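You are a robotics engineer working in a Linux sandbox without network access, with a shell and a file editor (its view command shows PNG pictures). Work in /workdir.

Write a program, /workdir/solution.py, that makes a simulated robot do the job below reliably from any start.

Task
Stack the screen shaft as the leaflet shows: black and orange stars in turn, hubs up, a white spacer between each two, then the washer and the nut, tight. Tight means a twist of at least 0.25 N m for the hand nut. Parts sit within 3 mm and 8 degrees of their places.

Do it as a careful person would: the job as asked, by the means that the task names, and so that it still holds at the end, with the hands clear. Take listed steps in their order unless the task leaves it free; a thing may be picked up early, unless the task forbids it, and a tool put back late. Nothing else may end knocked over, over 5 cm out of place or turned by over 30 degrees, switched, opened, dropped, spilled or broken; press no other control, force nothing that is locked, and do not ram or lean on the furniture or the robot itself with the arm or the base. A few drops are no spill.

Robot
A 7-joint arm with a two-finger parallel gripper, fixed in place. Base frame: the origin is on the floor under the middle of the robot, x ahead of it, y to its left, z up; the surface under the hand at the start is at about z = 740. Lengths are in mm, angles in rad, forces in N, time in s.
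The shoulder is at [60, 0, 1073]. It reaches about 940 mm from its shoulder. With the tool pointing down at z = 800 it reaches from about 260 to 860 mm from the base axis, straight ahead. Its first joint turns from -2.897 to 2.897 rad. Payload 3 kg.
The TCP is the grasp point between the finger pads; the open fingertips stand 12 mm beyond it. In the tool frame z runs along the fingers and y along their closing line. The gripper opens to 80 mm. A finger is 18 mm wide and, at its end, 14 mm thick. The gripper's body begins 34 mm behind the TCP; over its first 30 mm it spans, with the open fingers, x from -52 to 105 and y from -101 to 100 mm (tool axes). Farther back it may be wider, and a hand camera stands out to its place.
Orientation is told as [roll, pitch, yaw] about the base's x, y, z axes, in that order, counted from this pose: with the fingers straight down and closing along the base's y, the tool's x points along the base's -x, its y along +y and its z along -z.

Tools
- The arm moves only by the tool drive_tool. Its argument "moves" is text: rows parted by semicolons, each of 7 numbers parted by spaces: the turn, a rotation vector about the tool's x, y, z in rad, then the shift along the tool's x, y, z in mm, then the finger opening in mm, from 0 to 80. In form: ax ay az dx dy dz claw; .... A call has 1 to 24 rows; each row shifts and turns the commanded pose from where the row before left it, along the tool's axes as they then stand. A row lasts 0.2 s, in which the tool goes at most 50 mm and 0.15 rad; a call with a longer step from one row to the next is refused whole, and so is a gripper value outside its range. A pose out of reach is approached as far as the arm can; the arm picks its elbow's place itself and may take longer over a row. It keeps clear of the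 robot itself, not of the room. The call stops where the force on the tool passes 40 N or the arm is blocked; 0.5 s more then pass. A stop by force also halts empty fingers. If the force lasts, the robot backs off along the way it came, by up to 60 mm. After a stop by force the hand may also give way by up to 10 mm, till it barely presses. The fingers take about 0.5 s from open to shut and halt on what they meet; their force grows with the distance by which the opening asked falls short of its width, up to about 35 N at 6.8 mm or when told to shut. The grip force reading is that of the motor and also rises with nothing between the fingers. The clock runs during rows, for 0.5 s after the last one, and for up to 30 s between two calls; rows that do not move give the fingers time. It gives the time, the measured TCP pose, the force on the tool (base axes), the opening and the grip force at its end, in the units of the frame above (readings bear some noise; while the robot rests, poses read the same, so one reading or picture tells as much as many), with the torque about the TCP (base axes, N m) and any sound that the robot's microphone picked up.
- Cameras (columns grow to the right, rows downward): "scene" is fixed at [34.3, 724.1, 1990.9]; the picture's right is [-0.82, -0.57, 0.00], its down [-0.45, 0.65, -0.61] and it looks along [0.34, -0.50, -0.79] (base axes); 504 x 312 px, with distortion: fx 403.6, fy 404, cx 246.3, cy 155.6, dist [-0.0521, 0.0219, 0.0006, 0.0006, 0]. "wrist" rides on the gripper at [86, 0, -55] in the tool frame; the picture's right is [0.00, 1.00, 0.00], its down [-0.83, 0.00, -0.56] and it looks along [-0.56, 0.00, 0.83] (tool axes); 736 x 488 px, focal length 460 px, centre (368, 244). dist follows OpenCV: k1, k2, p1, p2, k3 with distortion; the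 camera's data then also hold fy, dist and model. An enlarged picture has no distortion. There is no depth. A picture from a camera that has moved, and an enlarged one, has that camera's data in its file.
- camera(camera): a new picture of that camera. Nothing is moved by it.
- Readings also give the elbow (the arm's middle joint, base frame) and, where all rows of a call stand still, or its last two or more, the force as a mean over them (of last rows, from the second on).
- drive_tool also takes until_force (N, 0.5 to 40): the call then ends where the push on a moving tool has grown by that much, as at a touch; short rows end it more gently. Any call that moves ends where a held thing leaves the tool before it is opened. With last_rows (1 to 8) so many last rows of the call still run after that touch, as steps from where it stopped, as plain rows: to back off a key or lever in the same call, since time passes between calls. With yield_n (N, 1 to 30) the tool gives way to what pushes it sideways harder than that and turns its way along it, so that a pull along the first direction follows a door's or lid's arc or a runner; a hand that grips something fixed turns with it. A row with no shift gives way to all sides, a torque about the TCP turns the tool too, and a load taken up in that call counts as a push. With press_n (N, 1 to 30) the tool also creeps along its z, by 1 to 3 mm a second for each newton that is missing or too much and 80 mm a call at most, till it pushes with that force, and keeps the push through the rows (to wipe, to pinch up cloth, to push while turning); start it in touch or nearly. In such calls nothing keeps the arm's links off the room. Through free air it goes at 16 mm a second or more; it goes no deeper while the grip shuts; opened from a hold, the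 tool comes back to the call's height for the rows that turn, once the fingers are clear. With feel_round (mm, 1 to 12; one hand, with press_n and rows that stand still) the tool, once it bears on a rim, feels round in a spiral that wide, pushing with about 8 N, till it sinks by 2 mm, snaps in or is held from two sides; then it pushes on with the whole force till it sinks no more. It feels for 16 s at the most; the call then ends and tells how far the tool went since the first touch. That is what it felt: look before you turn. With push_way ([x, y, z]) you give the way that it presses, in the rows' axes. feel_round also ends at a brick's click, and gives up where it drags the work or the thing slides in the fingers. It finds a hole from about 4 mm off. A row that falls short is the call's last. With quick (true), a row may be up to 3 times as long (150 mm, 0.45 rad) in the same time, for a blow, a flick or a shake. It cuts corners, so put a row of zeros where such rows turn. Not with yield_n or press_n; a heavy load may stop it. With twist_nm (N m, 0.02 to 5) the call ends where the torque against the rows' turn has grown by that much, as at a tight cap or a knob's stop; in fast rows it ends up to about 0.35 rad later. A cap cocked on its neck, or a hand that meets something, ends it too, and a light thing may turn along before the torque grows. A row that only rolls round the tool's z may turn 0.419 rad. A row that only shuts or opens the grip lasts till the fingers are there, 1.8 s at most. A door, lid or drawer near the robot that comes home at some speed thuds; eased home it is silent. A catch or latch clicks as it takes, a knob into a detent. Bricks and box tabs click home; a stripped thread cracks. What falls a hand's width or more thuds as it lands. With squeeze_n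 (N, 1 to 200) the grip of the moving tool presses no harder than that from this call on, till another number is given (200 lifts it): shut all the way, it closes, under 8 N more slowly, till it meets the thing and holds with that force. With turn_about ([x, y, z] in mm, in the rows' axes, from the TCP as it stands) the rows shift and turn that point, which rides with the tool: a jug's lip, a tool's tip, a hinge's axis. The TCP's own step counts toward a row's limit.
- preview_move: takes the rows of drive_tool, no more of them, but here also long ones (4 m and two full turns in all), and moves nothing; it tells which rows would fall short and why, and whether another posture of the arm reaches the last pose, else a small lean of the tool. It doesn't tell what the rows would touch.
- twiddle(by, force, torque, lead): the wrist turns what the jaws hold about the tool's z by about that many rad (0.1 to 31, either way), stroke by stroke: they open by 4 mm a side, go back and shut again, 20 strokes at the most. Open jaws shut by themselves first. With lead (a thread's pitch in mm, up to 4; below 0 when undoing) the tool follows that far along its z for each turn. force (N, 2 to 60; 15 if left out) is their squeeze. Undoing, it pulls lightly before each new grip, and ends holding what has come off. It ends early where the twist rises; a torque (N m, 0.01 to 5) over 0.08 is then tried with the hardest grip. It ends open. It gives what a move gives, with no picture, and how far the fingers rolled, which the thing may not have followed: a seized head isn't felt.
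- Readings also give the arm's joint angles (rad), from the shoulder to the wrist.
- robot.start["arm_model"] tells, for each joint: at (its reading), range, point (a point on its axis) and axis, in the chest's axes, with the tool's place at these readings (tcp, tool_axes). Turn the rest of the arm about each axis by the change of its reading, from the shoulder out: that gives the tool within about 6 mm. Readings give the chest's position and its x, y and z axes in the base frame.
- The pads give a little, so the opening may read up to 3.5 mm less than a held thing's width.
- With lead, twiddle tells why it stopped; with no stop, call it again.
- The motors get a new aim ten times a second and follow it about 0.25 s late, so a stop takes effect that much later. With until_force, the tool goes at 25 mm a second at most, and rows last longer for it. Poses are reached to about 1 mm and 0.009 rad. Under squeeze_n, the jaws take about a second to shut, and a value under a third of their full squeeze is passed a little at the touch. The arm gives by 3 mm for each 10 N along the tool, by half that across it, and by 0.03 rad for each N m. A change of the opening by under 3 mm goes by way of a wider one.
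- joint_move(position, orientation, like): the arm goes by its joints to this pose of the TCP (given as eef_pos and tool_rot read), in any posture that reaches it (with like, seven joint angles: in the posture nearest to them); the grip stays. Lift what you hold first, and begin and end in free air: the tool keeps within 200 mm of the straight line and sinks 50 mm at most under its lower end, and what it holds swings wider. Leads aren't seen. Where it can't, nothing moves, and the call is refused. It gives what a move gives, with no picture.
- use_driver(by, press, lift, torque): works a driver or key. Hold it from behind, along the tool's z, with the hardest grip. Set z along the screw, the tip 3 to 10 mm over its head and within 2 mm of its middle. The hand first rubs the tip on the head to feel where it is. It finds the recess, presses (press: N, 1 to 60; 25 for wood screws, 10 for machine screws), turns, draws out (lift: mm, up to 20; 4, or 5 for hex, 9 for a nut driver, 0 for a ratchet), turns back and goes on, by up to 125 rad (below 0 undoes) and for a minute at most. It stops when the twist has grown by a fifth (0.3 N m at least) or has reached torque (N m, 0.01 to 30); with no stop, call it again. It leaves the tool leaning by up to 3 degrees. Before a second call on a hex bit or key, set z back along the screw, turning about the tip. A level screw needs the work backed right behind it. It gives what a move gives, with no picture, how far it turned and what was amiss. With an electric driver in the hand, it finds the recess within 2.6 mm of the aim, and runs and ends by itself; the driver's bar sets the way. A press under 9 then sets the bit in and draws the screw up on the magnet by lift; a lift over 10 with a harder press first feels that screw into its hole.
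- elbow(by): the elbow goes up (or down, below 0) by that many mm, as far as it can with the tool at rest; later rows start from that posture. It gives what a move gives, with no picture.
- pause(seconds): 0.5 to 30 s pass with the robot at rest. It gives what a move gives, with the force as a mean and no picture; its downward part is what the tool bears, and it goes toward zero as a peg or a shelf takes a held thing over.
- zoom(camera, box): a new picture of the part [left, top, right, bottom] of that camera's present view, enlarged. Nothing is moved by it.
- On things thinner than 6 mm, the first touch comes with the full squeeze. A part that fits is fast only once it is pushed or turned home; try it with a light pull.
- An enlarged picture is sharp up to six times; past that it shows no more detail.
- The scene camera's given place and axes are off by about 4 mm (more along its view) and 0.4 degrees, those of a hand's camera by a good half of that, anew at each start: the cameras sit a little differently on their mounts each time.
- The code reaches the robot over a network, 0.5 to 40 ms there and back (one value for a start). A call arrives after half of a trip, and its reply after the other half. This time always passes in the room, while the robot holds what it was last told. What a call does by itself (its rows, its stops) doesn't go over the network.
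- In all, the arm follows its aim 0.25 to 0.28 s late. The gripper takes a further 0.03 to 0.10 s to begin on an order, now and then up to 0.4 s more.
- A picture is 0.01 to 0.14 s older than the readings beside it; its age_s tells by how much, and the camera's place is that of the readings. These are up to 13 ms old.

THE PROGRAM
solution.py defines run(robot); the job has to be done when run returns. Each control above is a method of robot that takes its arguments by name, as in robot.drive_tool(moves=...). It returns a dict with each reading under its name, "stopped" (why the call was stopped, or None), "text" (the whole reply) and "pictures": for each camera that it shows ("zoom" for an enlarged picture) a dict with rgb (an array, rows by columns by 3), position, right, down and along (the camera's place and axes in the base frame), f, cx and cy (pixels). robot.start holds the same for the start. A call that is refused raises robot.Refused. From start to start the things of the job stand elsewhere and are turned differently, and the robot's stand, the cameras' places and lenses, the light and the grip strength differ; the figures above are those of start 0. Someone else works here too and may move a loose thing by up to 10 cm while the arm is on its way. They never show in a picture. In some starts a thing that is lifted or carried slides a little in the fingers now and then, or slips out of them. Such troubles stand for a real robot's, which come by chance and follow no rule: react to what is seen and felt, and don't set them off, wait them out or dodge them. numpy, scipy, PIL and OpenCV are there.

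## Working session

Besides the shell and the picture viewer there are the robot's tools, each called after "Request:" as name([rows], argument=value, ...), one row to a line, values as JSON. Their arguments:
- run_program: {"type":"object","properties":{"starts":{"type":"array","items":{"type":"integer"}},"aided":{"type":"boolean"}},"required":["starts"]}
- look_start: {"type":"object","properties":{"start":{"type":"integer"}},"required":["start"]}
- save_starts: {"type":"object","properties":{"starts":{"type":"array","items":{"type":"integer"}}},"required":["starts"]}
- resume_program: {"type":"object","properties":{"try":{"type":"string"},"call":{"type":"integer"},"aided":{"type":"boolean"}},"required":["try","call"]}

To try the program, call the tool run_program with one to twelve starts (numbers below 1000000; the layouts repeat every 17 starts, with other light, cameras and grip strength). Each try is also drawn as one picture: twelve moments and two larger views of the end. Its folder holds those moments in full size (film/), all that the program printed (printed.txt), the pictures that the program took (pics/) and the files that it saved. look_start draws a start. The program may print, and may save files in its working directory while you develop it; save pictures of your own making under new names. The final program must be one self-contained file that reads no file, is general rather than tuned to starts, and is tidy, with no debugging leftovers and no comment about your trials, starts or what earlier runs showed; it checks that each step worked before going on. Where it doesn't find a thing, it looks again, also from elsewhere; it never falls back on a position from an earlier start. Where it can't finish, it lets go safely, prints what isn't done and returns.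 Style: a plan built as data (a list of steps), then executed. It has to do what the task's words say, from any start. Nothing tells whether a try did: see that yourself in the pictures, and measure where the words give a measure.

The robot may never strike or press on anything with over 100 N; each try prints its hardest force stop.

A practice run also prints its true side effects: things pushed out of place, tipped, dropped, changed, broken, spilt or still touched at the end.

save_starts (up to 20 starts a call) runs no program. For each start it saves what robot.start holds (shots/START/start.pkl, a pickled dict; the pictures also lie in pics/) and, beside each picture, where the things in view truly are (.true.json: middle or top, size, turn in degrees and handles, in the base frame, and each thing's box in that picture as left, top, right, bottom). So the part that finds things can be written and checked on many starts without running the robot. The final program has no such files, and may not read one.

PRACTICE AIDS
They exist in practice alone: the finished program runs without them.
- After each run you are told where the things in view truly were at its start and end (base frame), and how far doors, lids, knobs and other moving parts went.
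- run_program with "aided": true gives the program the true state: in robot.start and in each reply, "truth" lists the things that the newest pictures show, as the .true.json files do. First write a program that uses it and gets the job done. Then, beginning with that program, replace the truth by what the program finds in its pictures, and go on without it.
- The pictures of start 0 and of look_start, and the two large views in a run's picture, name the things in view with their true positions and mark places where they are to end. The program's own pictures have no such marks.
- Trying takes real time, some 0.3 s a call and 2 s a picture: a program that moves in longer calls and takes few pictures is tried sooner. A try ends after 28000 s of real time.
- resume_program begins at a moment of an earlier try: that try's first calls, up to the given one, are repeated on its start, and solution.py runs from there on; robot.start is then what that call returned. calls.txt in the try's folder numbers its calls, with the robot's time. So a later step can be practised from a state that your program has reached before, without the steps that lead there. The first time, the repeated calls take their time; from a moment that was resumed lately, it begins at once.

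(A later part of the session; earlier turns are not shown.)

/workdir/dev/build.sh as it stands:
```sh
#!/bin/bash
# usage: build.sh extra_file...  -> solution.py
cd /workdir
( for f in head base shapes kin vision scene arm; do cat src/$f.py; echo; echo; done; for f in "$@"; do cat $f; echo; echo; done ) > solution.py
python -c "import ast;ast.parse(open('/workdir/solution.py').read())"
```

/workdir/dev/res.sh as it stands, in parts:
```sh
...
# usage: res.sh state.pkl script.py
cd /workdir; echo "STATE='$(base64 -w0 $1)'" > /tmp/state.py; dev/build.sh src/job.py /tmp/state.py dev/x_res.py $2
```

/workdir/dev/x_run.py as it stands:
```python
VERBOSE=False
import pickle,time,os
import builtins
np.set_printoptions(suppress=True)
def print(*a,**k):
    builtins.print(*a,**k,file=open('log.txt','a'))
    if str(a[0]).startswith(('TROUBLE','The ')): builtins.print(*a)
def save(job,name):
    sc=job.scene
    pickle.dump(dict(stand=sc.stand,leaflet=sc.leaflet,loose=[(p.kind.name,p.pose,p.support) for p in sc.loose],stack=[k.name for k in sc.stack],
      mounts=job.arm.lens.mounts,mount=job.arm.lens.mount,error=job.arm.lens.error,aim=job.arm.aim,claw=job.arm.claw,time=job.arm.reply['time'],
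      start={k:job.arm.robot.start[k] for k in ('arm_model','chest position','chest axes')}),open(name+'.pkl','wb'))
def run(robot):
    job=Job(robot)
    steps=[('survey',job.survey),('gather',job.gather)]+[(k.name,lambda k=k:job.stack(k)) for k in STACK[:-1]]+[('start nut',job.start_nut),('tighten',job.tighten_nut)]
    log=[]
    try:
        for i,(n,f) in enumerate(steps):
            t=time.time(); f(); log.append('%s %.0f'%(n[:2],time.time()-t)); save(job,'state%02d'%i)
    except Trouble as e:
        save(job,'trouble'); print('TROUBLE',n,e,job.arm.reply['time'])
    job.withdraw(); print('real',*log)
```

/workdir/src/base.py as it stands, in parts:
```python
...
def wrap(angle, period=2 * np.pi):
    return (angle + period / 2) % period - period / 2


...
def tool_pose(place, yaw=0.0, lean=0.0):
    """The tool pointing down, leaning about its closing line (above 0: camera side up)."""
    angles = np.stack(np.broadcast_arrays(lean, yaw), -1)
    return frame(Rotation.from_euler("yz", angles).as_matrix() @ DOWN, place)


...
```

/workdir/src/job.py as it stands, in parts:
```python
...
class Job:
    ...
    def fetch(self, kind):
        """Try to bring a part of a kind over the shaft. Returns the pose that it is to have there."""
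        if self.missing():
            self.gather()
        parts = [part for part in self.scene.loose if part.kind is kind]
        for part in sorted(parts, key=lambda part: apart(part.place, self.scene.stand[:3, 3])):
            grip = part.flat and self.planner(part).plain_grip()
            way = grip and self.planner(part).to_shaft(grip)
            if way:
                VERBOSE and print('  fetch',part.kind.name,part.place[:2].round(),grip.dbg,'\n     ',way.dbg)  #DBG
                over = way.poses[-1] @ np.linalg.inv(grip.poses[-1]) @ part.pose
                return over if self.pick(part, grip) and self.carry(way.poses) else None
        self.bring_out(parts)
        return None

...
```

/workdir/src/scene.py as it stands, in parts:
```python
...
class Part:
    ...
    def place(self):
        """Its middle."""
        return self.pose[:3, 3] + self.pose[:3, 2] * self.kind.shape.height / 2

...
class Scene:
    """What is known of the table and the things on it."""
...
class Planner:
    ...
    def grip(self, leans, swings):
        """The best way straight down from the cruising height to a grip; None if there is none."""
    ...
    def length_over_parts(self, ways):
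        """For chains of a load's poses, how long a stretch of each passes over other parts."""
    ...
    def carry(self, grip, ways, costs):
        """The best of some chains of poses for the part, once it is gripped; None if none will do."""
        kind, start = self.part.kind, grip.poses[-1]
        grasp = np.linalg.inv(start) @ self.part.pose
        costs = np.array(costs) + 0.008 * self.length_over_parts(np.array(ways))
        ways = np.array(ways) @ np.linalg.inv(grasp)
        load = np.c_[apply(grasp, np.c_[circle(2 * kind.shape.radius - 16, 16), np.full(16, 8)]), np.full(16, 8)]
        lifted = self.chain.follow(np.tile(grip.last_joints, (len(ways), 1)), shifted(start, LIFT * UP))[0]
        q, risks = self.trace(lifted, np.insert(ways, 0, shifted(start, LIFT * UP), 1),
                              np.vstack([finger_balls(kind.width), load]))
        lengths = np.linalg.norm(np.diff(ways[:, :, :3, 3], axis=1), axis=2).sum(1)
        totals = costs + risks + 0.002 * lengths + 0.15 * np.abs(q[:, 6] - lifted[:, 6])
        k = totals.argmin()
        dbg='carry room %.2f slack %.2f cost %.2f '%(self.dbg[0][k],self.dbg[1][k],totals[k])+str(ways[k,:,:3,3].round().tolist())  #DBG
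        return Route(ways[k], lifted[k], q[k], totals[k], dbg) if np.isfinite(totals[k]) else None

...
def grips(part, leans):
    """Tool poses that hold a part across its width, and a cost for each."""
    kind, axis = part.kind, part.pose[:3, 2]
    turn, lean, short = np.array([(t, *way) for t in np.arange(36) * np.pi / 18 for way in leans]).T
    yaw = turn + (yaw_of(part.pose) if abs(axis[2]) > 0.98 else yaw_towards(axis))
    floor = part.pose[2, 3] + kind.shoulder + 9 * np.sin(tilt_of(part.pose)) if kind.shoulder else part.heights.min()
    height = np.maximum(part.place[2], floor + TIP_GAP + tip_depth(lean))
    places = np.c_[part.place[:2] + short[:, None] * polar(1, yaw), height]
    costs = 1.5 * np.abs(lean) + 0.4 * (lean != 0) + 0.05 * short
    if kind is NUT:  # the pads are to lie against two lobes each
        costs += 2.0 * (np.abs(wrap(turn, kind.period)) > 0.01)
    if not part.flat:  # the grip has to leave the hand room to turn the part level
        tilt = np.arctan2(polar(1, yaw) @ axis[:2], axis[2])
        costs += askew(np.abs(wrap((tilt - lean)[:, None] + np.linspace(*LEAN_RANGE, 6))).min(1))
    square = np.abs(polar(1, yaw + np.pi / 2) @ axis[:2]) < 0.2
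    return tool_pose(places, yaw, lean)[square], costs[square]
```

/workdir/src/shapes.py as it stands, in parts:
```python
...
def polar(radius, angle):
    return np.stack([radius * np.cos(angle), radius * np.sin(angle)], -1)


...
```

```bash
cd /workdir; python - <<'E'
s=open('src/scene.py').read()
s=s.replace("if abs(axis[2]) > 0.98 else","if abs(axis[2]) > 0.998 else")
s=s.replace('''    square = np.abs(polar(1, yaw + np.pi / 2) @ axis[:2]) < 0.2
    return tool_pose(places, yaw, lean)[square], costs[square]
''','''    slope = np.abs(polar(1, yaw + np.pi / 2) @ axis[:2])  # of the part, along the closing line
    return tool_pose(places, yaw, lean)[slope < 0.2], (costs + 10 * slope)[slope < 0.2]
''')
s=s.replace("costs += 2.0 * (np.abs(wrap(turn, kind.period)) > 0.01)","costs += 2.0 * (np.abs(wrap(turn, kind.period)) > 0.01)")
s=s.replace("dbg='carry room %.2f slack %.2f cost %.2f '%(self.dbg[0][k],self.dbg[1][k],totals[k])","dbg='over %.0f of %.0f carry room %.2f slack %.2f cost %.2f '%(self.length_over_parts(ways[k:k+1]@grasp)[0],lengths[k],self.dbg[0][k],self.dbg[1][k],totals[k])")
open('src/scene.py','w').write(s)
s=open('src/job.py').read()
s=s.replace("VERBOSE and print('  fetch',part.kind.name,part.place[:2].round(),grip.dbg,'\\n     ',way.dbg)","print('  fetch',part.kind.name,part.place[:2].round(),grip.dbg.split(' q ')[0],way.dbg.split('[[')[0],way.poses[0,2,3].round())")
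open('src/job.py','w').write(s)
E
cp -r src bak/src_032
dev/build.sh src/job.py dev/x_run.py
```

```text
(no output)
```

Request:
run_program(starts=[17,19,20,22,23,26,27,30,32,33])

```text
start 17: the program ran to its end; ended at 611 s after 287 calls; force stops 0; side effects: none; picture: runs/032_start17/film.png
truly, at the start (base frame, mm): screen star middle [501.0, 127.0, 752.0], turned -73.0 degrees; star spacer middle [750.0, -174.0, 748.0], turned -60.0 degrees; screen star middle [514.0, -230.0, 752.0], turned -83.0 degrees; star spacer middle [667.0, -204.0, 748.0], turned -134.0 degrees; screen star middle [494.0, -434.0, 752.0], turned -90.0 degrees; star spacer middle [658.0, -349.0, 748.0], turned -57.0 degrees; screen star middle [533.0, 317.0, 752.0], turned -76.0 degrees; star spacer middle [787.0, -429.0, 748.0], turned -121.0 degrees; screen star middle [710.0, 180.0, 752.0], turned -40.0 degrees; end washer middle [721.0, -68.0, 745.0], turned -63.0 degrees; hand nut middle [763.0, 312.0, 750.0], turned -85.0 degrees
truly, at the end (base frame, mm): screen star middle [590.0, -50.0, 786.0], turned -90.0 degrees; screen star middle [590.0, -50.0, 826.0], turned -90.0 degrees; screen star middle [590.0, -50.0, 945.0], turned -92.0 degrees; screen star middle [590.0, -50.0, 905.0], turned -91.0 degrees; screen star middle [590.0, -50.0, 866.0], turned -91.0 degrees; end washer middle [591.0, -50.0, 962.0], turned -66.0 degrees; hand nut middle [590.0, -50.0, 977.0], turned -154.0 degrees; leaflet middle [912.0, -12.0, 873.0], turned -90.0 degrees
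The nut holds 0.70 N m, 0.2 mm from its place.

start 19: the program ran to its end; ended at 398 s after 258 calls; force stops 0; side effects: none; picture: runs/032_start19/film.png
truly, at the start (base frame, mm): screen star middle [458.0, 81.0, 752.0], turned -44.0 degrees; star spacer middle [593.0, -225.0, 748.0], turned -66.0 degrees; screen star middle [417.0, -258.0, 752.0], turned -132.0 degrees; star spacer middle [739.0, -230.0, 748.0], turned -144.0 degrees; screen star middle [466.0, -493.0, 752.0], turned 101.0 degrees; star spacer middle [580.0, -315.0, 748.0], turned -62.0 degrees; screen star middle [433.0, 281.0, 752.0], turned -52.0 degrees; star spacer middle [653.0, -529.0, 748.0], turned -112.0 degrees; screen star middle [693.0, 104.0, 752.0], turned -58.0 degrees; end washer middle [713.0, -56.0, 745.0], turned -101.0 degrees; hand nut middle [768.0, 266.0, 750.0], turned -117.0 degrees
truly, at the end (base frame, mm): screen star middle [590.0, -100.0, 786.0], turned -90.0 degrees; screen star middle [590.0, -100.0, 826.0], turned -90.0 degrees; screen star middle [466.0, -493.0, 752.0], turned 101.0 degrees; screen star middle [590.0, -100.0, 906.0], turned -89.0 degrees; star spacer middle [696.0, -561.0, 748.0], turned -103.0 degrees; screen star middle [590.0, -100.0, 866.0], turned -91.0 degrees; end washer middle [585.0, 225.0, 745.0], turned -73.0 degrees; hand nut middle [768.0, 266.0, 750.0], turned -117.0 degrees
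TROUBLE spacer not found: spacer 395.4

start 20: the program ran to its end; ended at 227 s after 116 calls; force stops 0; side effects: none; picture: runs/032_start20/film.png
truly, at the start (base frame, mm): screen star middle [484.0, 96.0, 752.0], turned -77.0 degrees; star spacer middle [768.0, -83.0, 748.0], turned -1.0 degrees; screen star middle [590.0, -240.0, 752.0], turned -55.0 degrees; star spacer middle [806.0, -198.0, 748.0], turned -125.0 degrees; screen star middle [519.0, -433.0, 752.0], turned -125.0 degrees; star spacer middle [781.0, -295.0, 748.0], turned -79.0 degrees; screen star middle [474.0, 326.0, 752.0], turned -93.0 degrees; star spacer middle [864.0, -342.0, 748.0], turned -115.0 degrees; screen star middle [753.0, 182.0, 752.0], turned -43.0 degrees; end washer middle [811.0, 32.0, 745.0], turned -58.0 degrees; hand nut middle [802.0, 360.0, 750.0], turned 13.0 degrees
truly, at the end (base frame, mm): screen star middle [484.0, 96.0, 752.0], turned -77.0 degrees; star spacer middle [454.0, -165.0, 748.0], turned -15.0 degrees; screen star middle [590.0, -240.0, 752.0], turned -55.0 degrees; star spacer middle [694.0, -333.0, 748.0], turned -136.0 degrees; screen star middle [519.0, -433.0, 752.0], turned -125.0 degrees; star spacer middle [781.0, -295.0, 748.0], turned -79.0 degrees; screen star middle [474.0, 326.0, 752.0], turned -93.0 degrees; star spacer middle [864.0, -342.0, 748.0], turned -115.0 degrees; screen star middle [753.0, 182.0, 752.0], turned -43.0 degrees; end washer middle [603.0, 182.0, 745.0], turned -42.0 degrees; hand nut middle [697.0, 331.0, 750.0], turned 14.0 degrees
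TROUBLE gather the arm cannot get at the spacer 216.5

start 22: the program ran to its end; ended at 669 s after 329 calls; force stops 0; side effects: none; picture: runs/032_start22/film.png
truly, at the start (base frame, mm): screen star middle [448.0, 202.0, 752.0], turned -100.0 degrees; star spacer middle [705.0, 21.0, 748.0], turned -63.0 degrees; screen star middle [444.0, -135.0, 752.0], turned -54.0 degrees; star spacer middle [614.0, -161.0, 748.0], turned -111.0 degrees; screen star middle [502.0, -333.0, 752.0], turned -121.0 degrees; star spacer middle [709.0, -242.0, 748.0], turned -47.0 degrees; screen star middle [535.0, 416.0, 752.0], turned -106.0 degrees; star spacer middle [807.0, -213.0, 748.0], turned -76.0 degrees; screen star middle [712.0, 295.0, 752.0], turned 79.0 degrees; end washer middle [680.0, 92.0, 745.0], turned -90.0 degrees; hand nut middle [746.0, 448.0, 750.0], turned -104.0 degrees
truly, at the end (base frame, mm): screen star middle [590.0, 50.0, 786.0], turned -90.0 degrees; screen star middle [589.0, 50.0, 826.0], turned 0.0 degrees; screen star middle [590.0, 50.0, 945.0], turned -92.0 degrees; screen star middle [590.0, 50.0, 905.0], turned 179.0 degrees; screen star middle [590.0, 50.0, 865.0], turned 89.0 degrees; end washer middle [589.0, 50.0, 962.0], turned -92.0 degrees; hand nut middle [590.0, 50.0, 977.0], turned -156.0 degrees; leaflet middle [919.0, 50.0, 873.0], turned -90.0 degrees
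The nut holds 0.47 N m, 0.5 mm from its place.

start 23: the program ran to its end; ended at 678 s after 351 calls; force stops 0; side effects: none; picture: runs/032_start23/film.png
truly, at the start (base frame, mm): screen star middle [450.0, 11.0, 752.0], turned 89.0 degrees; star spacer middle [608.0, -296.0, 748.0], turned -95.0 degrees; screen star middle [461.0, -265.0, 752.0], turned -38.0 degrees; star spacer middle [740.0, -230.0, 748.0], turned -158.0 degrees; screen star middle [450.0, -480.0, 752.0], turned 45.0 degrees; star spacer middle [687.0, -302.0, 748.0], turned -13.0 degrees; screen star middle [499.0, 245.0, 752.0], turned -69.0 degrees; star spacer middle [802.0, -366.0, 748.0], turned -116.0 degrees; screen star middle [701.0, 122.0, 752.0], turned -51.0 degrees; end washer middle [726.0, -71.0, 745.0], turned -36.0 degrees; hand nut middle [703.0, 290.0, 750.0], turned -113.0 degrees
truly, at the end (base frame, mm): screen star middle [590.0, -100.0, 866.0], turned 89.0 degrees; screen star middle [590.0, -100.0, 826.0], turned -1.0 degrees; screen star middle [590.0, -100.0, 945.0], turned 88.0 degrees; screen star middle [590.0, -100.0, 905.0], turned -92.0 degrees; screen star middle [590.0, -100.0, 786.0], turned -90.0 degrees; end washer middle [589.0, -99.0, 962.0], turned -64.0 degrees; hand nut middle [590.0, -100.0, 977.0], turned -147.0 degrees; leaflet middle [919.0, -58.0, 873.0], turned -91.0 degrees
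The washer slipped from the fingers.
The nut holds 0.53 N m, 0.5 mm from its place.

start 26: the program ran to its end; ended at 642 s after 308 calls; force stops 0; side effects: none; picture: runs/032_start26/film.png
truly, at the start (base frame, mm): screen star middle [483.0, 116.0, 752.0], turned -96.0 degrees; star spacer middle [715.0, -192.0, 748.0], turned -46.0 degrees; screen star middle [483.0, -184.0, 752.0], turned -53.0 degrees; star spacer middle [745.0, -273.0, 748.0], turned -115.0 degrees; screen star middle [527.0, -444.0, 752.0], turned -92.0 degrees; star spacer middle [862.0, -329.0, 748.0], turned -154.0 degrees; screen star middle [480.0, 307.0, 752.0], turned -103.0 degrees; star spacer middle [827.0, -436.0, 748.0], turned -58.0 degrees; screen star middle [698.0, 152.0, 752.0], turned -59.0 degrees; end washer middle [757.0, -43.0, 745.0], turned -53.0 degrees; hand nut middle [730.0, 326.0, 750.0], turned -87.0 degrees
truly, at the end (base frame, mm): screen star middle [640.0, -51.0, 866.0], turned -91.0 degrees; screen star middle [640.0, -50.0, 826.0], turned 0.0 degrees; screen star middle [640.0, -50.0, 945.0], turned -93.0 degrees; star spacer middle [640.0, -50.0, 925.0], turned -92.0 degrees; screen star middle [640.0, -50.0, 905.0], turned 179.0 degrees; star spacer middle [640.0, -50.0, 885.0], turned -2.0 degrees; screen star middle [640.0, -50.0, 786.0], turned -90.0 degrees; end washer middle [639.0, -50.0, 962.0], turned -56.0 degrees; hand nut middle [640.0, -50.0, 977.0], turned -148.0 degrees; leaflet middle [965.0, -45.0, 873.0], turned -91.0 degrees
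The nut holds 0.51 N m, 0.4 mm from its place.

start 27: the program ran to its end; ended at 667 s after 315 calls; force stops 0; side effects: none; picture: runs/032_start27/film.png
truly, at the start (base frame, mm): screen star middle [538.0, 174.0, 752.0], turned -56.0 degrees; star spacer middle [847.0, -54.0, 748.0], turned -58.0 degrees; screen star middle [626.0, -164.0, 752.0], turned -178.0 degrees; star spacer middle [757.0, -139.0, 748.0], turned -147.0 degrees; screen star middle [551.0, -331.0, 752.0], turned 179.0 degrees; star spacer middle [762.0, -281.0, 748.0], turned -18.0 degrees; screen star middle [629.0, 366.0, 752.0], turned -73.0 degrees; star spacer middle [741.0, -404.0, 748.0], turned -116.0 degrees; screen star middle [775.0, 179.0, 752.0], turned -53.0 degrees; end washer middle [852.0, 28.0, 745.0], turned -81.0 degrees; hand nut middle [782.0, 329.0, 750.0], turned -64.0 degrees
truly, at the end (base frame, mm): screen star middle [690.0, 0.0, 865.0], turned -91.0 degrees; screen star middle [690.0, 1.0, 826.0], turned 179.0 degrees; screen star middle [690.0, 0.0, 945.0], turned 178.0 degrees; star spacer middle [690.0, 0.0, 846.0], turned 0.0 degrees; screen star middle [689.0, 0.0, 905.0], turned -91.0 degrees; star spacer middle [690.0, 0.0, 885.0], turned -91.0 degrees; screen star middle [689.0, 0.0, 786.0], turned -90.0 degrees; end washer middle [690.0, 0.0, 962.0], turned -84.0 degrees; hand nut middle [690.0, 0.0, 977.0], turned -158.0 degrees; leaflet middle [1019.0, 0.0, 873.0], turned -90.0 degrees
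The nut holds 0.58 N m, -0.0 mm from its place.

start 30: the program ran to its end; ended at 677 s after 325 calls; force stops 0; side effects: none; picture: runs/032_start30/film.png
truly, at the start (base frame, mm): screen star middle [481.0, 125.0, 752.0], turned -59.0 degrees; star spacer middle [618.0, -160.0, 748.0], turned -90.0 degrees; screen star middle [461.0, -150.0, 752.0], turned -74.0 degrees; star spacer middle [743.0, -202.0, 748.0], turned -45.0 degrees; screen star middle [539.0, -340.0, 752.0], turned -113.0 degrees; star spacer middle [715.0, -297.0, 748.0], turned -23.0 degrees; screen star middle [512.0, 381.0, 752.0], turned -81.0 degrees; star spacer middle [855.0, -347.0, 748.0], turned -87.0 degrees; screen star middle [759.0, 244.0, 752.0], turned -73.0 degrees; end washer middle [799.0, 90.0, 745.0], turned -95.0 degrees; hand nut middle [737.0, 405.0, 750.0], turned -121.0 degrees
truly, at the end (base frame, mm): screen star middle [640.0, 0.0, 786.0], turned -90.0 degrees; screen star middle [640.0, 0.0, 826.0], turned -91.0 degrees; screen star middle [640.0, 0.0, 945.0], turned -93.0 degrees; star spacer middle [640.0, 0.0, 885.0], turned -2.0 degrees; screen star middle [640.0, 0.0, 905.0], turned -92.0 degrees; screen star middle [640.0, -1.0, 866.0], turned -91.0 degrees; end washer middle [640.0, -1.0, 962.0], turned -98.0 degrees; hand nut middle [640.0, 0.0, 977.0], turned 155.0 degrees; leaflet middle [955.0, -90.0, 873.0], turned -86.0 degrees
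The nut holds 0.56 N m, 0.2 mm from its place.

start 32: the program ran to its end; ended at 707 s after 338 calls; force stops 0; side effects: none; picture: runs/032_start32/film.png
truly, at the start (base frame, mm): screen star middle [528.0, 156.0, 752.0], turned -76.0 degrees; star spacer middle [791.0, -28.0, 748.0], turned -69.0 degrees; screen star middle [640.0, -140.0, 752.0], turned -55.0 degrees; star spacer middle [790.0, -166.0, 748.0], turned -96.0 degrees; screen star middle [651.0, -337.0, 752.0], turned -132.0 degrees; star spacer middle [788.0, -236.0, 748.0], turned -63.0 degrees; screen star middle [586.0, 425.0, 752.0], turned -92.0 degrees; star spacer middle [786.0, -333.0, 748.0], turned -77.0 degrees; screen star middle [752.0, 273.0, 752.0], turned -70.0 degrees; end washer middle [788.0, 136.0, 745.0], turned -87.0 degrees; hand nut middle [881.0, 326.0, 750.0], turned -130.0 degrees
truly, at the end (base frame, mm): screen star middle [690.0, 50.0, 786.0], turned -90.0 degrees; screen star middle [690.0, 50.0, 826.0], turned 0.0 degrees; screen star middle [690.0, 49.0, 945.0], turned -90.0 degrees; screen star middle [690.0, 50.0, 905.0], turned -90.0 degrees; screen star middle [690.0, 50.0, 865.0], turned -90.0 degrees; end washer middle [690.0, 49.0, 962.0], turned -77.0 degrees; hand nut middle [690.0, 50.0, 977.0], turned 131.0 degrees; leaflet middle [968.0, -51.0, 873.0], turned -98.0 degrees
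The nut holds 0.55 N m, -0.1 mm from its place.

start 33: the program ran to its end; ended at 621 s after 290 calls; force stops 0; side effects: none; picture: runs/032_start33/film.png
truly, at the start (base frame, mm): screen star middle [442.0, 93.0, 752.0], turned -108.0 degrees; star spacer middle [650.0, -128.0, 748.0], turned -62.0 degrees; screen star middle [488.0, -171.0, 752.0], turned -86.0 degrees; star spacer middle [682.0, -215.0, 748.0], turned -120.0 degrees; screen star middle [483.0, -340.0, 752.0], turned -89.0 degrees; star spacer middle [654.0, -307.0, 748.0], turned 151.0 degrees; screen star middle [463.0, 378.0, 752.0], turned -99.0 degrees; star spacer middle [636.0, -423.0, 748.0], turned -72.0 degrees; screen star middle [776.0, 232.0, 752.0], turned -16.0 degrees; end washer middle [689.0, 64.0, 745.0], turned -97.0 degrees; hand nut middle [595.0, 372.0, 750.0], turned -93.0 degrees
truly, at the end (base frame, mm): screen star middle [590.0, 0.0, 786.0], turned -90.0 degrees; screen star middle [590.0, 0.0, 826.0], turned -91.0 degrees; screen star middle [590.0, 0.0, 945.0], turned -92.0 degrees; screen star middle [590.0, 0.0, 905.0], turned 179.0 degrees; screen star middle [590.0, 0.0, 865.0], turned -1.0 degrees; end washer middle [590.0, 0.0, 962.0], turned -100.0 degrees; hand nut middle [590.0, 0.0, 977.0], turned -162.0 degrees; leaflet middle [854.0, -116.0, 873.0], turned -88.0 degrees
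The nut holds 0.62 N m, 0.1 mm from its place.
```

```bash
cd /workdir; ls; wc -l src/*.py; cat dev/build.sh; cat dev/x_run.py; cat runs/032_start19/log.txt | tail -60
```

```text
bak
dev
pics
runs
shots
solution.py
src
start0
  104 src/arm.py
   82 src/base.py
   22 src/head.py
  403 src/job.py
  110 src/kin.py
  292 src/scene.py
  116 src/shapes.py
  442 src/vision.py
 1571 total
#!/bin/bash
# usage: build.sh extra_file...  -> solution.py
cd /workdir
( for f in head base shapes kin vision scene arm; do cat src/$f.py; echo; echo; done; for f in "$@"; do cat $f; echo; echo; done ) > solution.py
python -c "import ast;ast.parse(open('/workdir/solution.py').read())"
VERBOSE=False
import pickle,time,os
import builtins
np.set_printoptions(suppress=True)
def print(*a,**k):
    builtins.print(*a,**k,file=open('log.txt','a'))
    if str(a[0]).startswith(('TROUBLE','The ')): builtins.print(*a)
def save(job,name):
    sc=job.scene
    pickle.dump(dict(stand=sc.stand,leaflet=sc.leaflet,loose=[(p.kind.name,p.pose,p.support) for p in sc.loose],stack=[k.name for k in sc.stack],
      mounts=job.arm.lens.mounts,mount=job.arm.lens.mount,error=job.arm.lens.error,aim=job.arm.aim,claw=job.arm.claw,time=job.arm.reply['time'],
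      start={k:job.arm.robot.start[k] for k in ('arm_model','chest position','chest axes')}),open(name+'.pkl','wb'))
def run(robot):
    job=Job(robot)
    steps=[('survey',job.survey),('gather',job.gather)]+[(k.name,lambda k=k:job.stack(k)) for k in STACK[:-1]]+[('start nut',job.start_nut),('tighten',job.tighten_nut)]
    log=[]
    try:
        for i,(n,f) in enumerate(steps):
            t=time.time(); f(); log.append('%s %.0f'%(n[:2],time.time()-t)); save(job,'state%02d'%i)
    except Trouble as e:
        save(job,'trouble'); print('TROUBLE',n,e,job.arm.reply['time'])
    job.withdraw(); print('real',*log)
   calib n 49 mad 0.06 max 0.7 [-0.   0.2  0.2  0.2]
stand [ 590.53 -100.09  739.71] 1.01 lens [ 1.1  1.7 -2. ] bl 0.84 bl 0.88 or 0.94 or 0.95 sp 0.99 sp 0.99 sp 0.99 wa 0.82 nu 0.95 bl 0.88 sp 0.99
  bring out spacer [ 594. -225.] room 1.35 slack 0.95 swing 4 cost 0.48 yaw 0.95 lean 0.00 [ 634. -428.]
   pick spacer dz 0.2 False 42.6 [0.6, 0.4, 0.8] 61.5
  bring out washer [713. -56.] room 1.23 slack 0.83 swing 4 cost 0.51 yaw -0.35 lean 0.00 [587. 223.]
   pick washer dz -0.6 False 48.5 [-0.7, -0.7, 0.3] 88.3
  bring out spacer [ 740. -230.] room 1.65 slack 0.72 swing 1 cost 0.79 yaw -0.41 lean 0.15 [ 333. -390.]
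   pick spacer dz -0.1 False 42.7 [-0.4, -0.8, 0.1] 114.2
  fetch black star [458.  81.] room 3.52 slack 0.33 swing 0 cost 0.09 yaw 0.97 lean 0.00 over 0 of 453 carry room 1.00 slack 0.32 cost 1.49  817.0
   pick black star dz 0.9 False 44.5 [1.2, 0.2, -0.6] 136.5
   thread black star None [  0.6   1.  213.6] 186 [-0.3, -0.5, -1.4]
   thread black star {'press_n': 6, 'yield_n': 2} [  0.7   0.6 186.1] 186 [-3.7, -4.4, 0.5]
   t 151.3 [591.5, -99.3, 952.9] err [-0.4, 0.0, -0.3, -2.0, -0.4, 0.0] F [-0.4, -0.5, -0.3] T [-0.04, 0.02, 0.0] w 63.7 None ['heard: thud']
  fetch spacer [ 581. -315.] room 1.64 slack 1.04 swing 0 cost 0.00 yaw 0.15 lean 0.00 over 0 of 438 carry room 1.04 slack 0.87 cost 1.38  804.0
   pick spacer dz -0.7 False 42.4 [0.0, -0.2, -0.2] 166.6
   t 178.5 [591.3, -99.8, 952.2] err [0.5, -1.1, -1.0, -1.6, -1.6, -0.1] F [0.3, -0.2, 0.3] T [-0.01, -0.07, -0.01] w 61.7 None ['heard: thud']
  fetch orange star [ 418. -259.] room 4.67 slack 0.44 swing 0 cost 0.00 yaw 0.16 lean 0.00 over 0 of 454 carry room 1.00 slack 0.45 cost 1.35  817.0
   pick orange star dz -0.8 False 45.3 [0.6, -0.4, 0.5] 193.4
   thread orange star None [  1.4   1.5 213.4] 188 [0.3, -0.3, -1.1]
   thread orange star {'press_n': 6, 'yield_n': 2} [  0.4   0.8 188.7] 188 [-0.1, -1.4, -0.3]
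   t 207.9 [591.4, -98.3, 954.3] err [-0.2, -0.2, 0.1, 2.2, -0.5, -2.0] F [0.3, 0.0, 0.6] T [0.0, 0.03, 0.01] w 64.3 None ['heard: thud']
  fetch spacer [ 634. -428.] room 4.91 slack 0.83 swing 0 cost 0.00 yaw 0.19 lean 0.00 over 0 of 554 carry room 1.04 slack 0.87 cost 1.60  804.0
   pick spacer dz -0.6 False 42.8 [0.1, 0.3, -0.2] 222.3
   t 233.5 [592.0, -100.4, 954.5] err [1.2, -0.5, 1.3, 2.0, -2.0, -3.2] F [-1.5, -0.1, 0.6] T [-0.02, -0.01, 0.02] w 61.9 None ['heard: thud']
  fetch black star [693. 104.] room 2.41 slack 1.06 swing 0 cost 0.00 yaw 0.91 lean 0.00 over 0 of 498 carry room 1.00 slack 0.89 cost 1.43  817.0
   pick black star dz 1.0 False 44.8 [0.6, 0.1, 0.0] 249.4
  fetch spacer [ 333. -390.] room 7.74 slack 0.56 swing 0 cost 0.00 yaw -0.17 lean 0.00 over 0 of 607 carry room 1.04 slack 0.49 cost 1.73  804.0
   look spacer [0.2 3.1] 0.0 270.5
   identify spacer [ 332. -390.  744.] flat 0.99 0.68
  fetch spacer [ 333. -387.] room 7.69 slack 0.55 swing 0 cost 0.00 yaw -0.17 lean 0.00 over 0 of 605 carry room 1.04 slack 0.49 cost 1.72  804.0
   pick spacer dz -0.9 False 42.5 [-0.4, 0.0, -0.3] 298.0
  fetch orange star [433. 281.] room 9.83 slack 0.53 swing 0 cost 0.00 yaw 1.38 lean 0.00 over 0 of 661 carry room 1.00 slack 0.27 cost 2.07  817.0
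   pick orange star dz -0.1 False 45.1 [0.0, 1.0, -0.8] 325.2
   thread orange star None [  1.9  -2.8 217. ] 187 [0.4, -0.8, 0.0]
   thread orange star {'press_n': 6, 'yield_n': 2} [  2.   -2.8 217. ] 187 [-1.2, -1.0, 1.7]
   thread orange star {'press_n': 6, 'yield_n': 2} [  2.   -2.8 217. ] 187 [-0.8, -1.0, 1.3]
  fetch spacer [ 655. -529.] room 7.38 slack 0.50 swing 0 cost 0.61 yaw -0.20 lean -0.13 over 0 of 657 carry room 1.04 slack 0.63 cost 1.73  805.0
   look spacer [-3.3 -9.8] 0.0 361.3
TROUBLE spacer not found: spacer 395.4
real su 131 ga 160 bl 39 sp 33 or 39 sp 43 bl 37 sp 64 or 46
```

```bash
cd /workdir; cat src/job.py
```

```text
# ---------------------------------------------------------------- the job

STACK = (BLACK, SPACER, ORANGE, SPACER, BLACK, SPACER, ORANGE, SPACER, BLACK, WASHER, NUT)
LOOKOUTS = (  # sets of tool poses to look from: bearing, distance from the shoulder, height, lean
    [(bearing, 415, 530, 0.2) for bearing in (0, -0.62, 0.62)],
    [(bearing, 640, 400, 0.3) for bearing in (0.8, 0.3, -0.3, -0.8)],
    [(bearing, 400, 420, 0.6) for bearing in (-1.1, -0.35, 0.35, 1.1)],
)
TRIES = 6
PITCH = 1.75                   # of the stud's thread
TIGHT, TIGHTEN = 0.25, 0.42    # N m: the twist that counts as tight, and the one aimed at


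@dataclass
class Load:
    """A part in the fingers."""
    kind: Kind
    grasp: np.ndarray  # its pose in the tool frame
    origin: np.ndarray  # its pose where it lay
    flat: bool
    trail: list        # the tool poses passed since


class Job:
    def __init__(self, robot):
        self.arm, self.scene = Arm(robot), Scene()
        self.overview = []  # the first pictures of the whole table
        self.load = None
        self.lost_at = None  # where a part was last seen or held

    # -- getting about

    def planner(self, part):
        return Planner(self.arm.chain, self.scene, part)

    def rise(self):
        self.arm.rise_to(self.scene.table + CRUISE)

    def travel(self, pose, joints=None):
        """Go over everything to a pose at the cruising height or above. Returns whether it came."""
        self.rise()
        if joints is None:
            joints = self.arm.chain.postures(pose[None], 0)[2]
            if not len(joints):
                return False
        return self.arm.swing_to(pose, np.ravel(joints))

    def lookouts(self, poses):
        """Pictures from a set of lookouts."""
        shoulder, views = self.arm.chain.shoulder, []
        for bearing, distance, height, lean in poses:
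            place = np.r_[shoulder[:2] + polar(distance, bearing), self.scene.table + height]
            if self.travel(tool_pose(place, bearing, lean)):
                views.append(self.arm.look())
        return views

    def look_at(self, point, turn, lean, distance):
        """A picture of a point from above, the tool turned against its bearing; None out of reach."""
        pose = tool_pose((0, 0, 0), yaw_towards(point - self.arm.chain.shoulder) + turn, lean)
        camera = pose @ self.arm.lens.mount
        pose = shifted(pose, point - distance * camera[:3, 2] - camera[:3, 3])
        pose[2, 3] = max(pose[2, 3], self.scene.table + CRUISE)
        return self.arm.look() if self.travel(pose) else None

    def look_round(self, point, count, closer=False):
        """Up to so many pictures of a point, from different sides."""
        views = []
        for turn in (0, 1.3, -1.3, 0.7, -0.7, 2.2, -2.2) if point is not None else ():
            view = self.look_at(point, turn, 0.1, 420) if len(views) < count else None
            if view:
                views.append(self.arm.look_closer(view.project(point[None])[0]) if closer else view)
        return views

    # -- finding the things

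    def missing(self):
        """The kinds of which fewer parts are known than the stack still needs."""
        needed, known = STACK[len(self.scene.stack):], [part.kind for part in self.scene.loose]
        return [kind for kind in KINDS if known.count(kind) < needed.count(kind)]

    def survey(self):
        """Find the stand, the leaflet and the parts, and with them the camera's error."""
        scene, views, stand = self.scene, [], None
        for poses in LOOKOUTS:
            views += self.lookouts(poses)
            stand = find_stand(views, scene.table) if stand is None else stand
            scene.leaflet = find_leaflet(views, scene.table)
            if stand is not None and scene.leaflet is not None:
                break
        if stand is None:
            raise Trouble("the shaft was not found")
        scene.stand, self.overview = stand, views
        for view in views:
            scene.note(view)
        close = [self.look_at(stand[:3, 3] + 150 * UP, turn, 0.15, 300) for turn in (1.4, 0, -1.4)]
        views = views + [view for view in close if view]
        things = [(STAND, stand, (COLLAR, SQUARE_TOP))]
        things += [(part.kind.shape, part.pose, (part.kind.shape.height,)) for part in scene.loose]
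        stand, *poses = calibrate(self.arm.lens, views, things)
        scene.stand = refine(views, STAND, stand, level(0, 0.05))[0]
        for part, pose in zip(scene.loose, poses):
            part.pose = pose
        print('stand',scene.stand[:3,3].round(2),np.degrees(yaw_of(scene.stand)).round(2),'lens',self.arm.lens.error[:3,3].round(1),' '.join('%s %.2f'%(p.kind.name[:2],p.support) for p in scene.loose))  #DBG

    def search_table(self):
        """Look for missing parts: first where one was lost, then over the whole table."""
        examined = []
        for poses in (None, *LOOKOUTS):
            for view in self.lookouts(poses) if poses else self.look_round(self.lost_at, 1):
                for place in self.scene.suspects(view, self.missing()):
                    if self.missing() and all(apart(place, other) > 30 for other in examined):
                        examined.append(place)
                        views = self.look_round(place, 3, closer=True)
                        if len(views) > 1:
                            self.scene.identify(views, place, self.missing())
            if not self.missing():
                return

    def still_there(self, part):
        """Look at a part from near by and correct its pose. If it is gone, forget it."""
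        view = self.arm.look()
        if part.flat:
            pose, support = refine([view], part.kind.shape, part.pose, level(3, 0.1 * (part.kind.period > 0)))
            if support < 0.7 or part.kind is NUT:
                pose, support = fit_lying(view, part.kind, part.pose, 12 if support < 0.7 else 2)
        else:
            pose, support = part.pose, edge_support([view], part.kind.shape, part.pose[None], 1.4)[0] + 0.2
        (support<0.7 or not part.flat or abs(pose-part.pose)[:2,3].max()>3) and print('   look',part.kind.name,(pose-part.pose)[:2,3].round(1),round(support,2),self.arm.reply['time'])  #DBG
        if support > SURE - 0.1:
            part.pose = pose
            return True
        self.scene.loose.remove(part)
        self.lost_at = part.place
        return False

    # -- handling a part

    def pick(self, part, grip):
        """Grip a lying part. Returns whether it is held."""
        arm, kind = self.arm, part.kind
        top, end = grip.poses
        hold = np.linalg.inv(part.pose) @ end
        if not self.travel(top, grip.first_joints):
            return False
        arm.claw = kind.width + GAP
        for height in (130, 40):
            before = part.pose
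            if not arm.glide(shifted(end, height * UP)) or not self.still_there(part):
                return False
            turn = wrap(yaw_of(part.pose) - yaw_of(before), kind.period) if kind.period and part.flat else 0
            part.pose = frame(before[:3, :3] @ rotation(turn * UP), part.pose[:3, 3])
            end = part.pose @ hold
            if np.linalg.norm(end[:3, 3] - grip.poses[1, :3, 3]) > 8 or abs(turn) > 0.1:
                return False
        arm.glide(shifted(end, (np.ptp(part.heights) + 2 - kind.shoulder) * UP), rest=0)
        touched = not arm.glide(end, until_force=5)
        if arm.pose[2, 3] > end[2, 3] + (3 if part.flat else 9):
            print('   pick stopped high',(arm.pose[:3,3]-end[:3,3]).round(1))  #DBG
            return False
        if touched or arm.pose[2, 3] < end[2, 3] - 1:  # the tips must not scrape as they shut
            arm.glide(shifted(arm.aim, 1.5 * UP))
        z0=arm.pose[2,3]-end[2,3]; st=arm.reply['stopped']  #DBG
        arm.jaws(0)
        print('   pick',kind.name,'dz %.1f'%z0,bool(st),arm.opening,arm.reply['wrist_force'],arm.reply['time'])  #DBG
        grasp = np.linalg.inv(arm.pose) @ part.pose
        grasp[1, 3] = 0
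        if not arm.holds(kind):
            print('   pick missed',arm.opening)  #DBG
            arm.jaws(kind.width + GAP)
            return False
        self.scene.loose.remove(part)
        self.load = Load(kind, grasp, part.pose, part.flat, [])
        return True

    def carry(self, poses):
        """Carry the load along tool poses and look at it. Returns whether it is still held."""
        for k, pose in enumerate(poses, 1):
            came = self.arm.glide(pose, rest=2 * (k == len(poses)))
            if not self.still_held():
                return False
            if not came:
                raise Trouble(f"the arm was stopped while it carried the {self.load.kind.name}")
            self.load.trail.append(pose)
        return self.regard()

    def still_held(self):
        if self.load and not self.arm.holds(self.load.kind):
            print(f"The {self.load.kind.name} slipped from the fingers.")
            r=self.arm.reply; print("   SLIP",r["time"],r["eef_pos"],r["grip_width"],r["grip_force"],r["stopped"],'leg',len(self.load.trail))  #DBG
            self.let_go()
        return self.load is not None

    def regard(self):
        """See how the load lies in the fingers. Returns whether it is still held."""
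        if not self.still_held() or not self.load.flat:
            return self.load is not None
        seen, support = fit_held(self.arm.look(), self.load.kind, self.load.grasp)
        d=pose_error(self.load.grasp,seen); (abs(d[:3]).max()>0.002 or support<0.7) and print('   held',self.load.kind.name,(1000*d[:3]).round(1),np.degrees(d[3:]).round(1),round(support,2),self.arm.opening)  #DBG
        if support > 0.4:
            self.load.grasp = seen
        return True

    def let_go(self):
        self.arm.jaws(self.load.kind.width + GAP)
        self.load, self.lost_at = None, np.r_[self.arm.pose[:2, 3], self.scene.table]

    def set_down(self, spot):
        """Set the load down on the table, from above a spot."""
        end = spot @ np.linalg.inv(self.load.grasp)
        self.arm.glide(shifted(end, 10 * UP), rest=0)
        self.arm.glide(shifted(end, -3 * UP), until_force=3)
        if self.load.flat:
            self.scene.loose.append(Part(self.load.kind, spot))
        self.let_go()

    def put_back(self):
        """Take the load back along its way and set it down where it lay."""
        trail, self.load.trail = self.load.trail[::-1], []
        if self.carry(trail):
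            self.set_down(self.load.origin)

    def free_spots(self, part):
        """Places on the open table, clear of the other things, where a part is easy to grip."""
        scene, shoulder = self.scene, self.arm.chain.shoulder
        spots = np.array([np.r_[shoulder[:2] + polar(distance, bearing), scene.table]
                          for distance in range(380, 730, 48) for bearing in np.arange(-1.2, 1.21, 0.08)])
        rings = spots[:, None] + np.c_[circle(300, 24), np.zeros(24)]
        green, shown = (np.max([look_up(mask(view), view.project(rings)) for view in self.overview], 0)
                        for mask in (lambda view: view.colours["table"], lambda view: view.free))
        clear = [np.linalg.norm(spots - other.place, axis=1) - other.kind.shape.radius - part.kind.shape.radius - 45
                 for other in scene.loose if other is not part]
        way, axis = unit(spots - shoulder)[:, :2], scene.stand[:2, 3] - shoulder[:2]
        forearm = np.minimum(unit(way) @ axis, np.linalg.norm((spots - shoulder)[:, :2], axis=1))
        clear += [scene.from_leaflet(spots) - 140,
                  np.linalg.norm(unit(way) * forearm[:, None] - axis, axis=1) - 215]
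        spots = spots[(np.min(clear, 0) > 0) & (green.sum(1) > 0.8 * shown.sum(1)) & (shown.mean(1) > 0.6)]
        return spots[np.argsort(np.linalg.norm(spots - part.place, axis=1))[:80:2]]

    def is_handy(self, part):
        if part.flat and not part.handy:
            full = copy(self.scene)
            full.stack = STACK[:-1]
            part.handy = Planner(self.arm.chain, full, part).plain_grip() is not None
        return part.handy

    def shift(self, part, grip, way):
        """Move a part along a way to another spot on the table."""
        spot = way.poses[-1] @ np.linalg.inv(grip.poses[-1]) @ part.pose
        if self.pick(part, grip) and self.carry(way.poses[:-1]):
            self.set_down(spot)

    def bring_out(self, parts):
        """Move one of some awkward parts, or else a part that is in their way, to the open table."""
        neighbours = [other for other in self.scene.loose if other not in parts
                      and any(np.linalg.norm(other.place - part.place) < 200 for part in parts)]
        for group in (parts, neighbours):
            options = [(self.planner(part).any_grip(), part) for part in group]
            for grip, part in sorted((o for o in options if o[0]), key=lambda o: (o[1].flat, o[0].cost)):
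                way = self.planner(part).to_table(grip, self.free_spots(part))
                print('  bring out',part.kind.name,part.place[:2].round(),grip.dbg.split(' q ')[0],way and way.poses[-1,:2,3].round())  #DBG
                if way:
                    return self.shift(part, grip, way)
        raise Trouble(f"the arm cannot get at the {parts[0].kind.name}")

    def gather(self):
        """Bring out the parts that lie too far off, or that the growing stack would shut in."""
        for _ in range(3 * TRIES):
            if self.missing():
                self.search_table()
            awkward = [part for part in self.scene.loose if not self.is_handy(part)]
            if awkward:
                self.bring_out(awkward)
            elif self.missing():
                raise Trouble("not found: " + ", ".join(kind.name for kind in self.missing()))
            else:
                return
        raise Trouble("the parts could not be brought within easy reach")

    def fetch(self, kind):
        """Try to bring a part of a kind over the shaft. Returns the pose that it is to have there."""
        if self.missing():
            self.gather()
        parts = [part for part in self.scene.loose if part.kind is kind]
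        for part in sorted(parts, key=lambda part: apart(part.place, self.scene.stand[:3, 3])):
            grip = part.flat and self.planner(part).plain_grip()
            way = grip and self.planner(part).to_shaft(grip)
            if way:
                print('  fetch',part.kind.name,part.place[:2].round(),grip.dbg.split(' q ')[0],way.dbg.split('[[')[0],way.poses[0,2,3].round())  #DBG
                over = way.poses[-1] @ np.linalg.inv(grip.poses[-1]) @ part.pose
                return over if self.pick(part, grip) and self.carry(way.poses) else None
        self.bring_out(parts)
        return None

    # -- on the shaft

    def lower(self, height):
        """Lower the load to a height over the table, or till it touches. Returns its height then."""
        arm, grasp, table = self.arm, self.load.grasp, self.scene.table
        arm.glide(shifted(arm.aim, (table + height - (arm.aim @ grasp)[2, 3]) * UP), until_force=6)
        return (arm.pose @ grasp)[2, 3] - table

    def thread(self, over):
        """Thread the load on the shaft, as far down as the hand can follow. Returns whether it is on."""
        arm, kind = self.arm, self.load.kind
        entered = {NUT: STUD_TOP - 2.5, WASHER: STUD_TOP - 11}.get(kind, SQUARE_TOP - 11)
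        give, feel = dict(press_n=6, yield_n=2), dict(press_n=8, feel_round=3)
        for helps in ((give, give), (give, give), (give, feel)):
            arm.glide(shifted(over, (8 - HOVER) * UP) @ np.linalg.inv(self.load.grasp))
            under_tool = arm.aim[2, 3] - (arm.aim @ self.load.grasp)[2, 3]
            goal = max(self.scene.level, STUD_TOP - PALM + 4 - under_tool)
            for way in (None, *helps):
                if way:
                    arm.press(**way)
                height = self.lower(goal)
                (way or height>max(entered,goal+3)) and print('   thread',kind.name,way,((arm.pose@self.load.grasp)[:3,3]-self.scene.stand[:3,3]).round(1),round(goal),arm.reply['wrist_force'])  #DBG
                if not self.still_held():
                    return False
                if height < max(entered, goal + 3):
                    return True
            arm.rise_to(over[2, 3] + under_tool)
            if not self.regard():
                return False
        self.put_back()
        return False

    def height_on_shaft(self, kind, height, reach):
        """The height at which a picture shows a part on the shaft, within a reach of one; or None."""
        view, turn = self.arm.look(), np.pi / 6 if kind is NUT else 0.08 * (kind.period > 0)
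        pose = search(view, kind.shape, self.scene.on_shaft(height), np.array([1, 1, reach, 0, 0, turn]), 3000)
        pose, support = refine([view], kind.shape, pose, np.array([1, 1, 4, 0.01, 0.01, turn / 4]))
        (support<0.6 or kind is NUT or abs(pose[2,3]-self.scene.table-self.scene.level)>3) and print('   seat',kind.name,(pose[:3,3]-self.scene.on_shaft(self.scene.level)[:3,3]).round(1),round(support,2),round(shows_face(view,kind,pose),2))  #DBG
        return pose if support > 0.45 else None

    def is_seated(self, kind):
        """Whether a part of a kind is seen to lie on top of the stack."""
        for height in (60, 25, 100):
            self.arm.glide(shifted(self.arm.aim, (self.scene.table + STUD_TOP + height - self.arm.aim[2, 3]) * UP))
            pose = self.height_on_shaft(kind, self.scene.level, 4)
            if pose is not None and abs(pose[2, 3] - self.scene.table - self.scene.level) < 6:
                return True
        return False

    def hand_over_shaft(self):
        return np.linalg.norm(self.arm.pose[:2, 3] - self.scene.stand[:2, 3]) < 40

    def stack(self, kind):
        """Thread a part on the shaft and let it settle on the stack."""
        for _ in range(2 * TRIES):
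            over = self.fetch(kind)
            if over is not None and self.thread(over):
                self.let_go()
            if self.hand_over_shaft() and self.is_seated(kind):
                self.scene.stack.append(kind)
                return
        raise Trouble(f"the {kind.name} could not be put on the shaft")

    def start_nut(self):
        """Set the nut on the stud and give it a first turn."""
        for _ in range(2 * TRIES):
            over = self.fetch(NUT)
            if over is not None and self.thread(over):
                self.load = None
                self.arm.twiddle(2 * np.pi)
            if self.hand_over_shaft() and self.height_on_shaft(NUT, STUD_TOP - 8, 8) is not None:
                return
        raise Trouble("the nut could not be set on the stud")

    def straddle_nut(self):
        """Bring the open fingers upright beside the nut on the stud. Returns the nut's height."""
        arm, scene = self.arm, self.scene
        arm.jaws(NUT.width + 24)
        for _ in range(TRIES):
            nut = self.height_on_shaft(NUT, STUD_TOP - 8, 8)
            if nut is not None:
                height, yaw = nut[2, 3] - scene.table, yaw_of(arm.pose)
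                place = scene.on_shaft(height + 6 + FINGERTIP)[:3, 3]
                arm.glide(tool_pose(place, yaw + wrap(yaw_of(nut) - yaw, NUT.period)), until_force=8)
                return height
            arm.rise_to(arm.aim[2, 3] + 12)
        raise Trouble("the nut is not seen on the stud")

    def tighten_nut(self):
        """Screw the nut down on the washer until it holds the twist."""
        for _ in range(2 * TRIES):
            gap = self.straddle_nut() - self.scene.level
            if not self.arm.twiddle(min(15, 2 * np.pi * (max(gap, 0) / PITCH + 1))):
                continue
            gap, twist = self.straddle_nut() - self.scene.level, self.arm.twist(TIGHTEN)
            self.arm.jaws(NUT.width + 24)
            print(f"The nut holds {twist:.2f} N m, {gap:.1f} mm from its place.")
            if gap > 3:
                raise Trouble("the nut is stuck before it reaches the washer")
            if twist > TIGHT + 0.1:
                self.scene.stack.append(NUT)
                return
        raise Trouble("the nut does not get tight")

    def withdraw(self):
        """Set down whatever is held, open the fingers and lift the hand clear."""
        if self.load:
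            self.put_back()
        self.rise()
        self.arm.jaws(OPEN)
```

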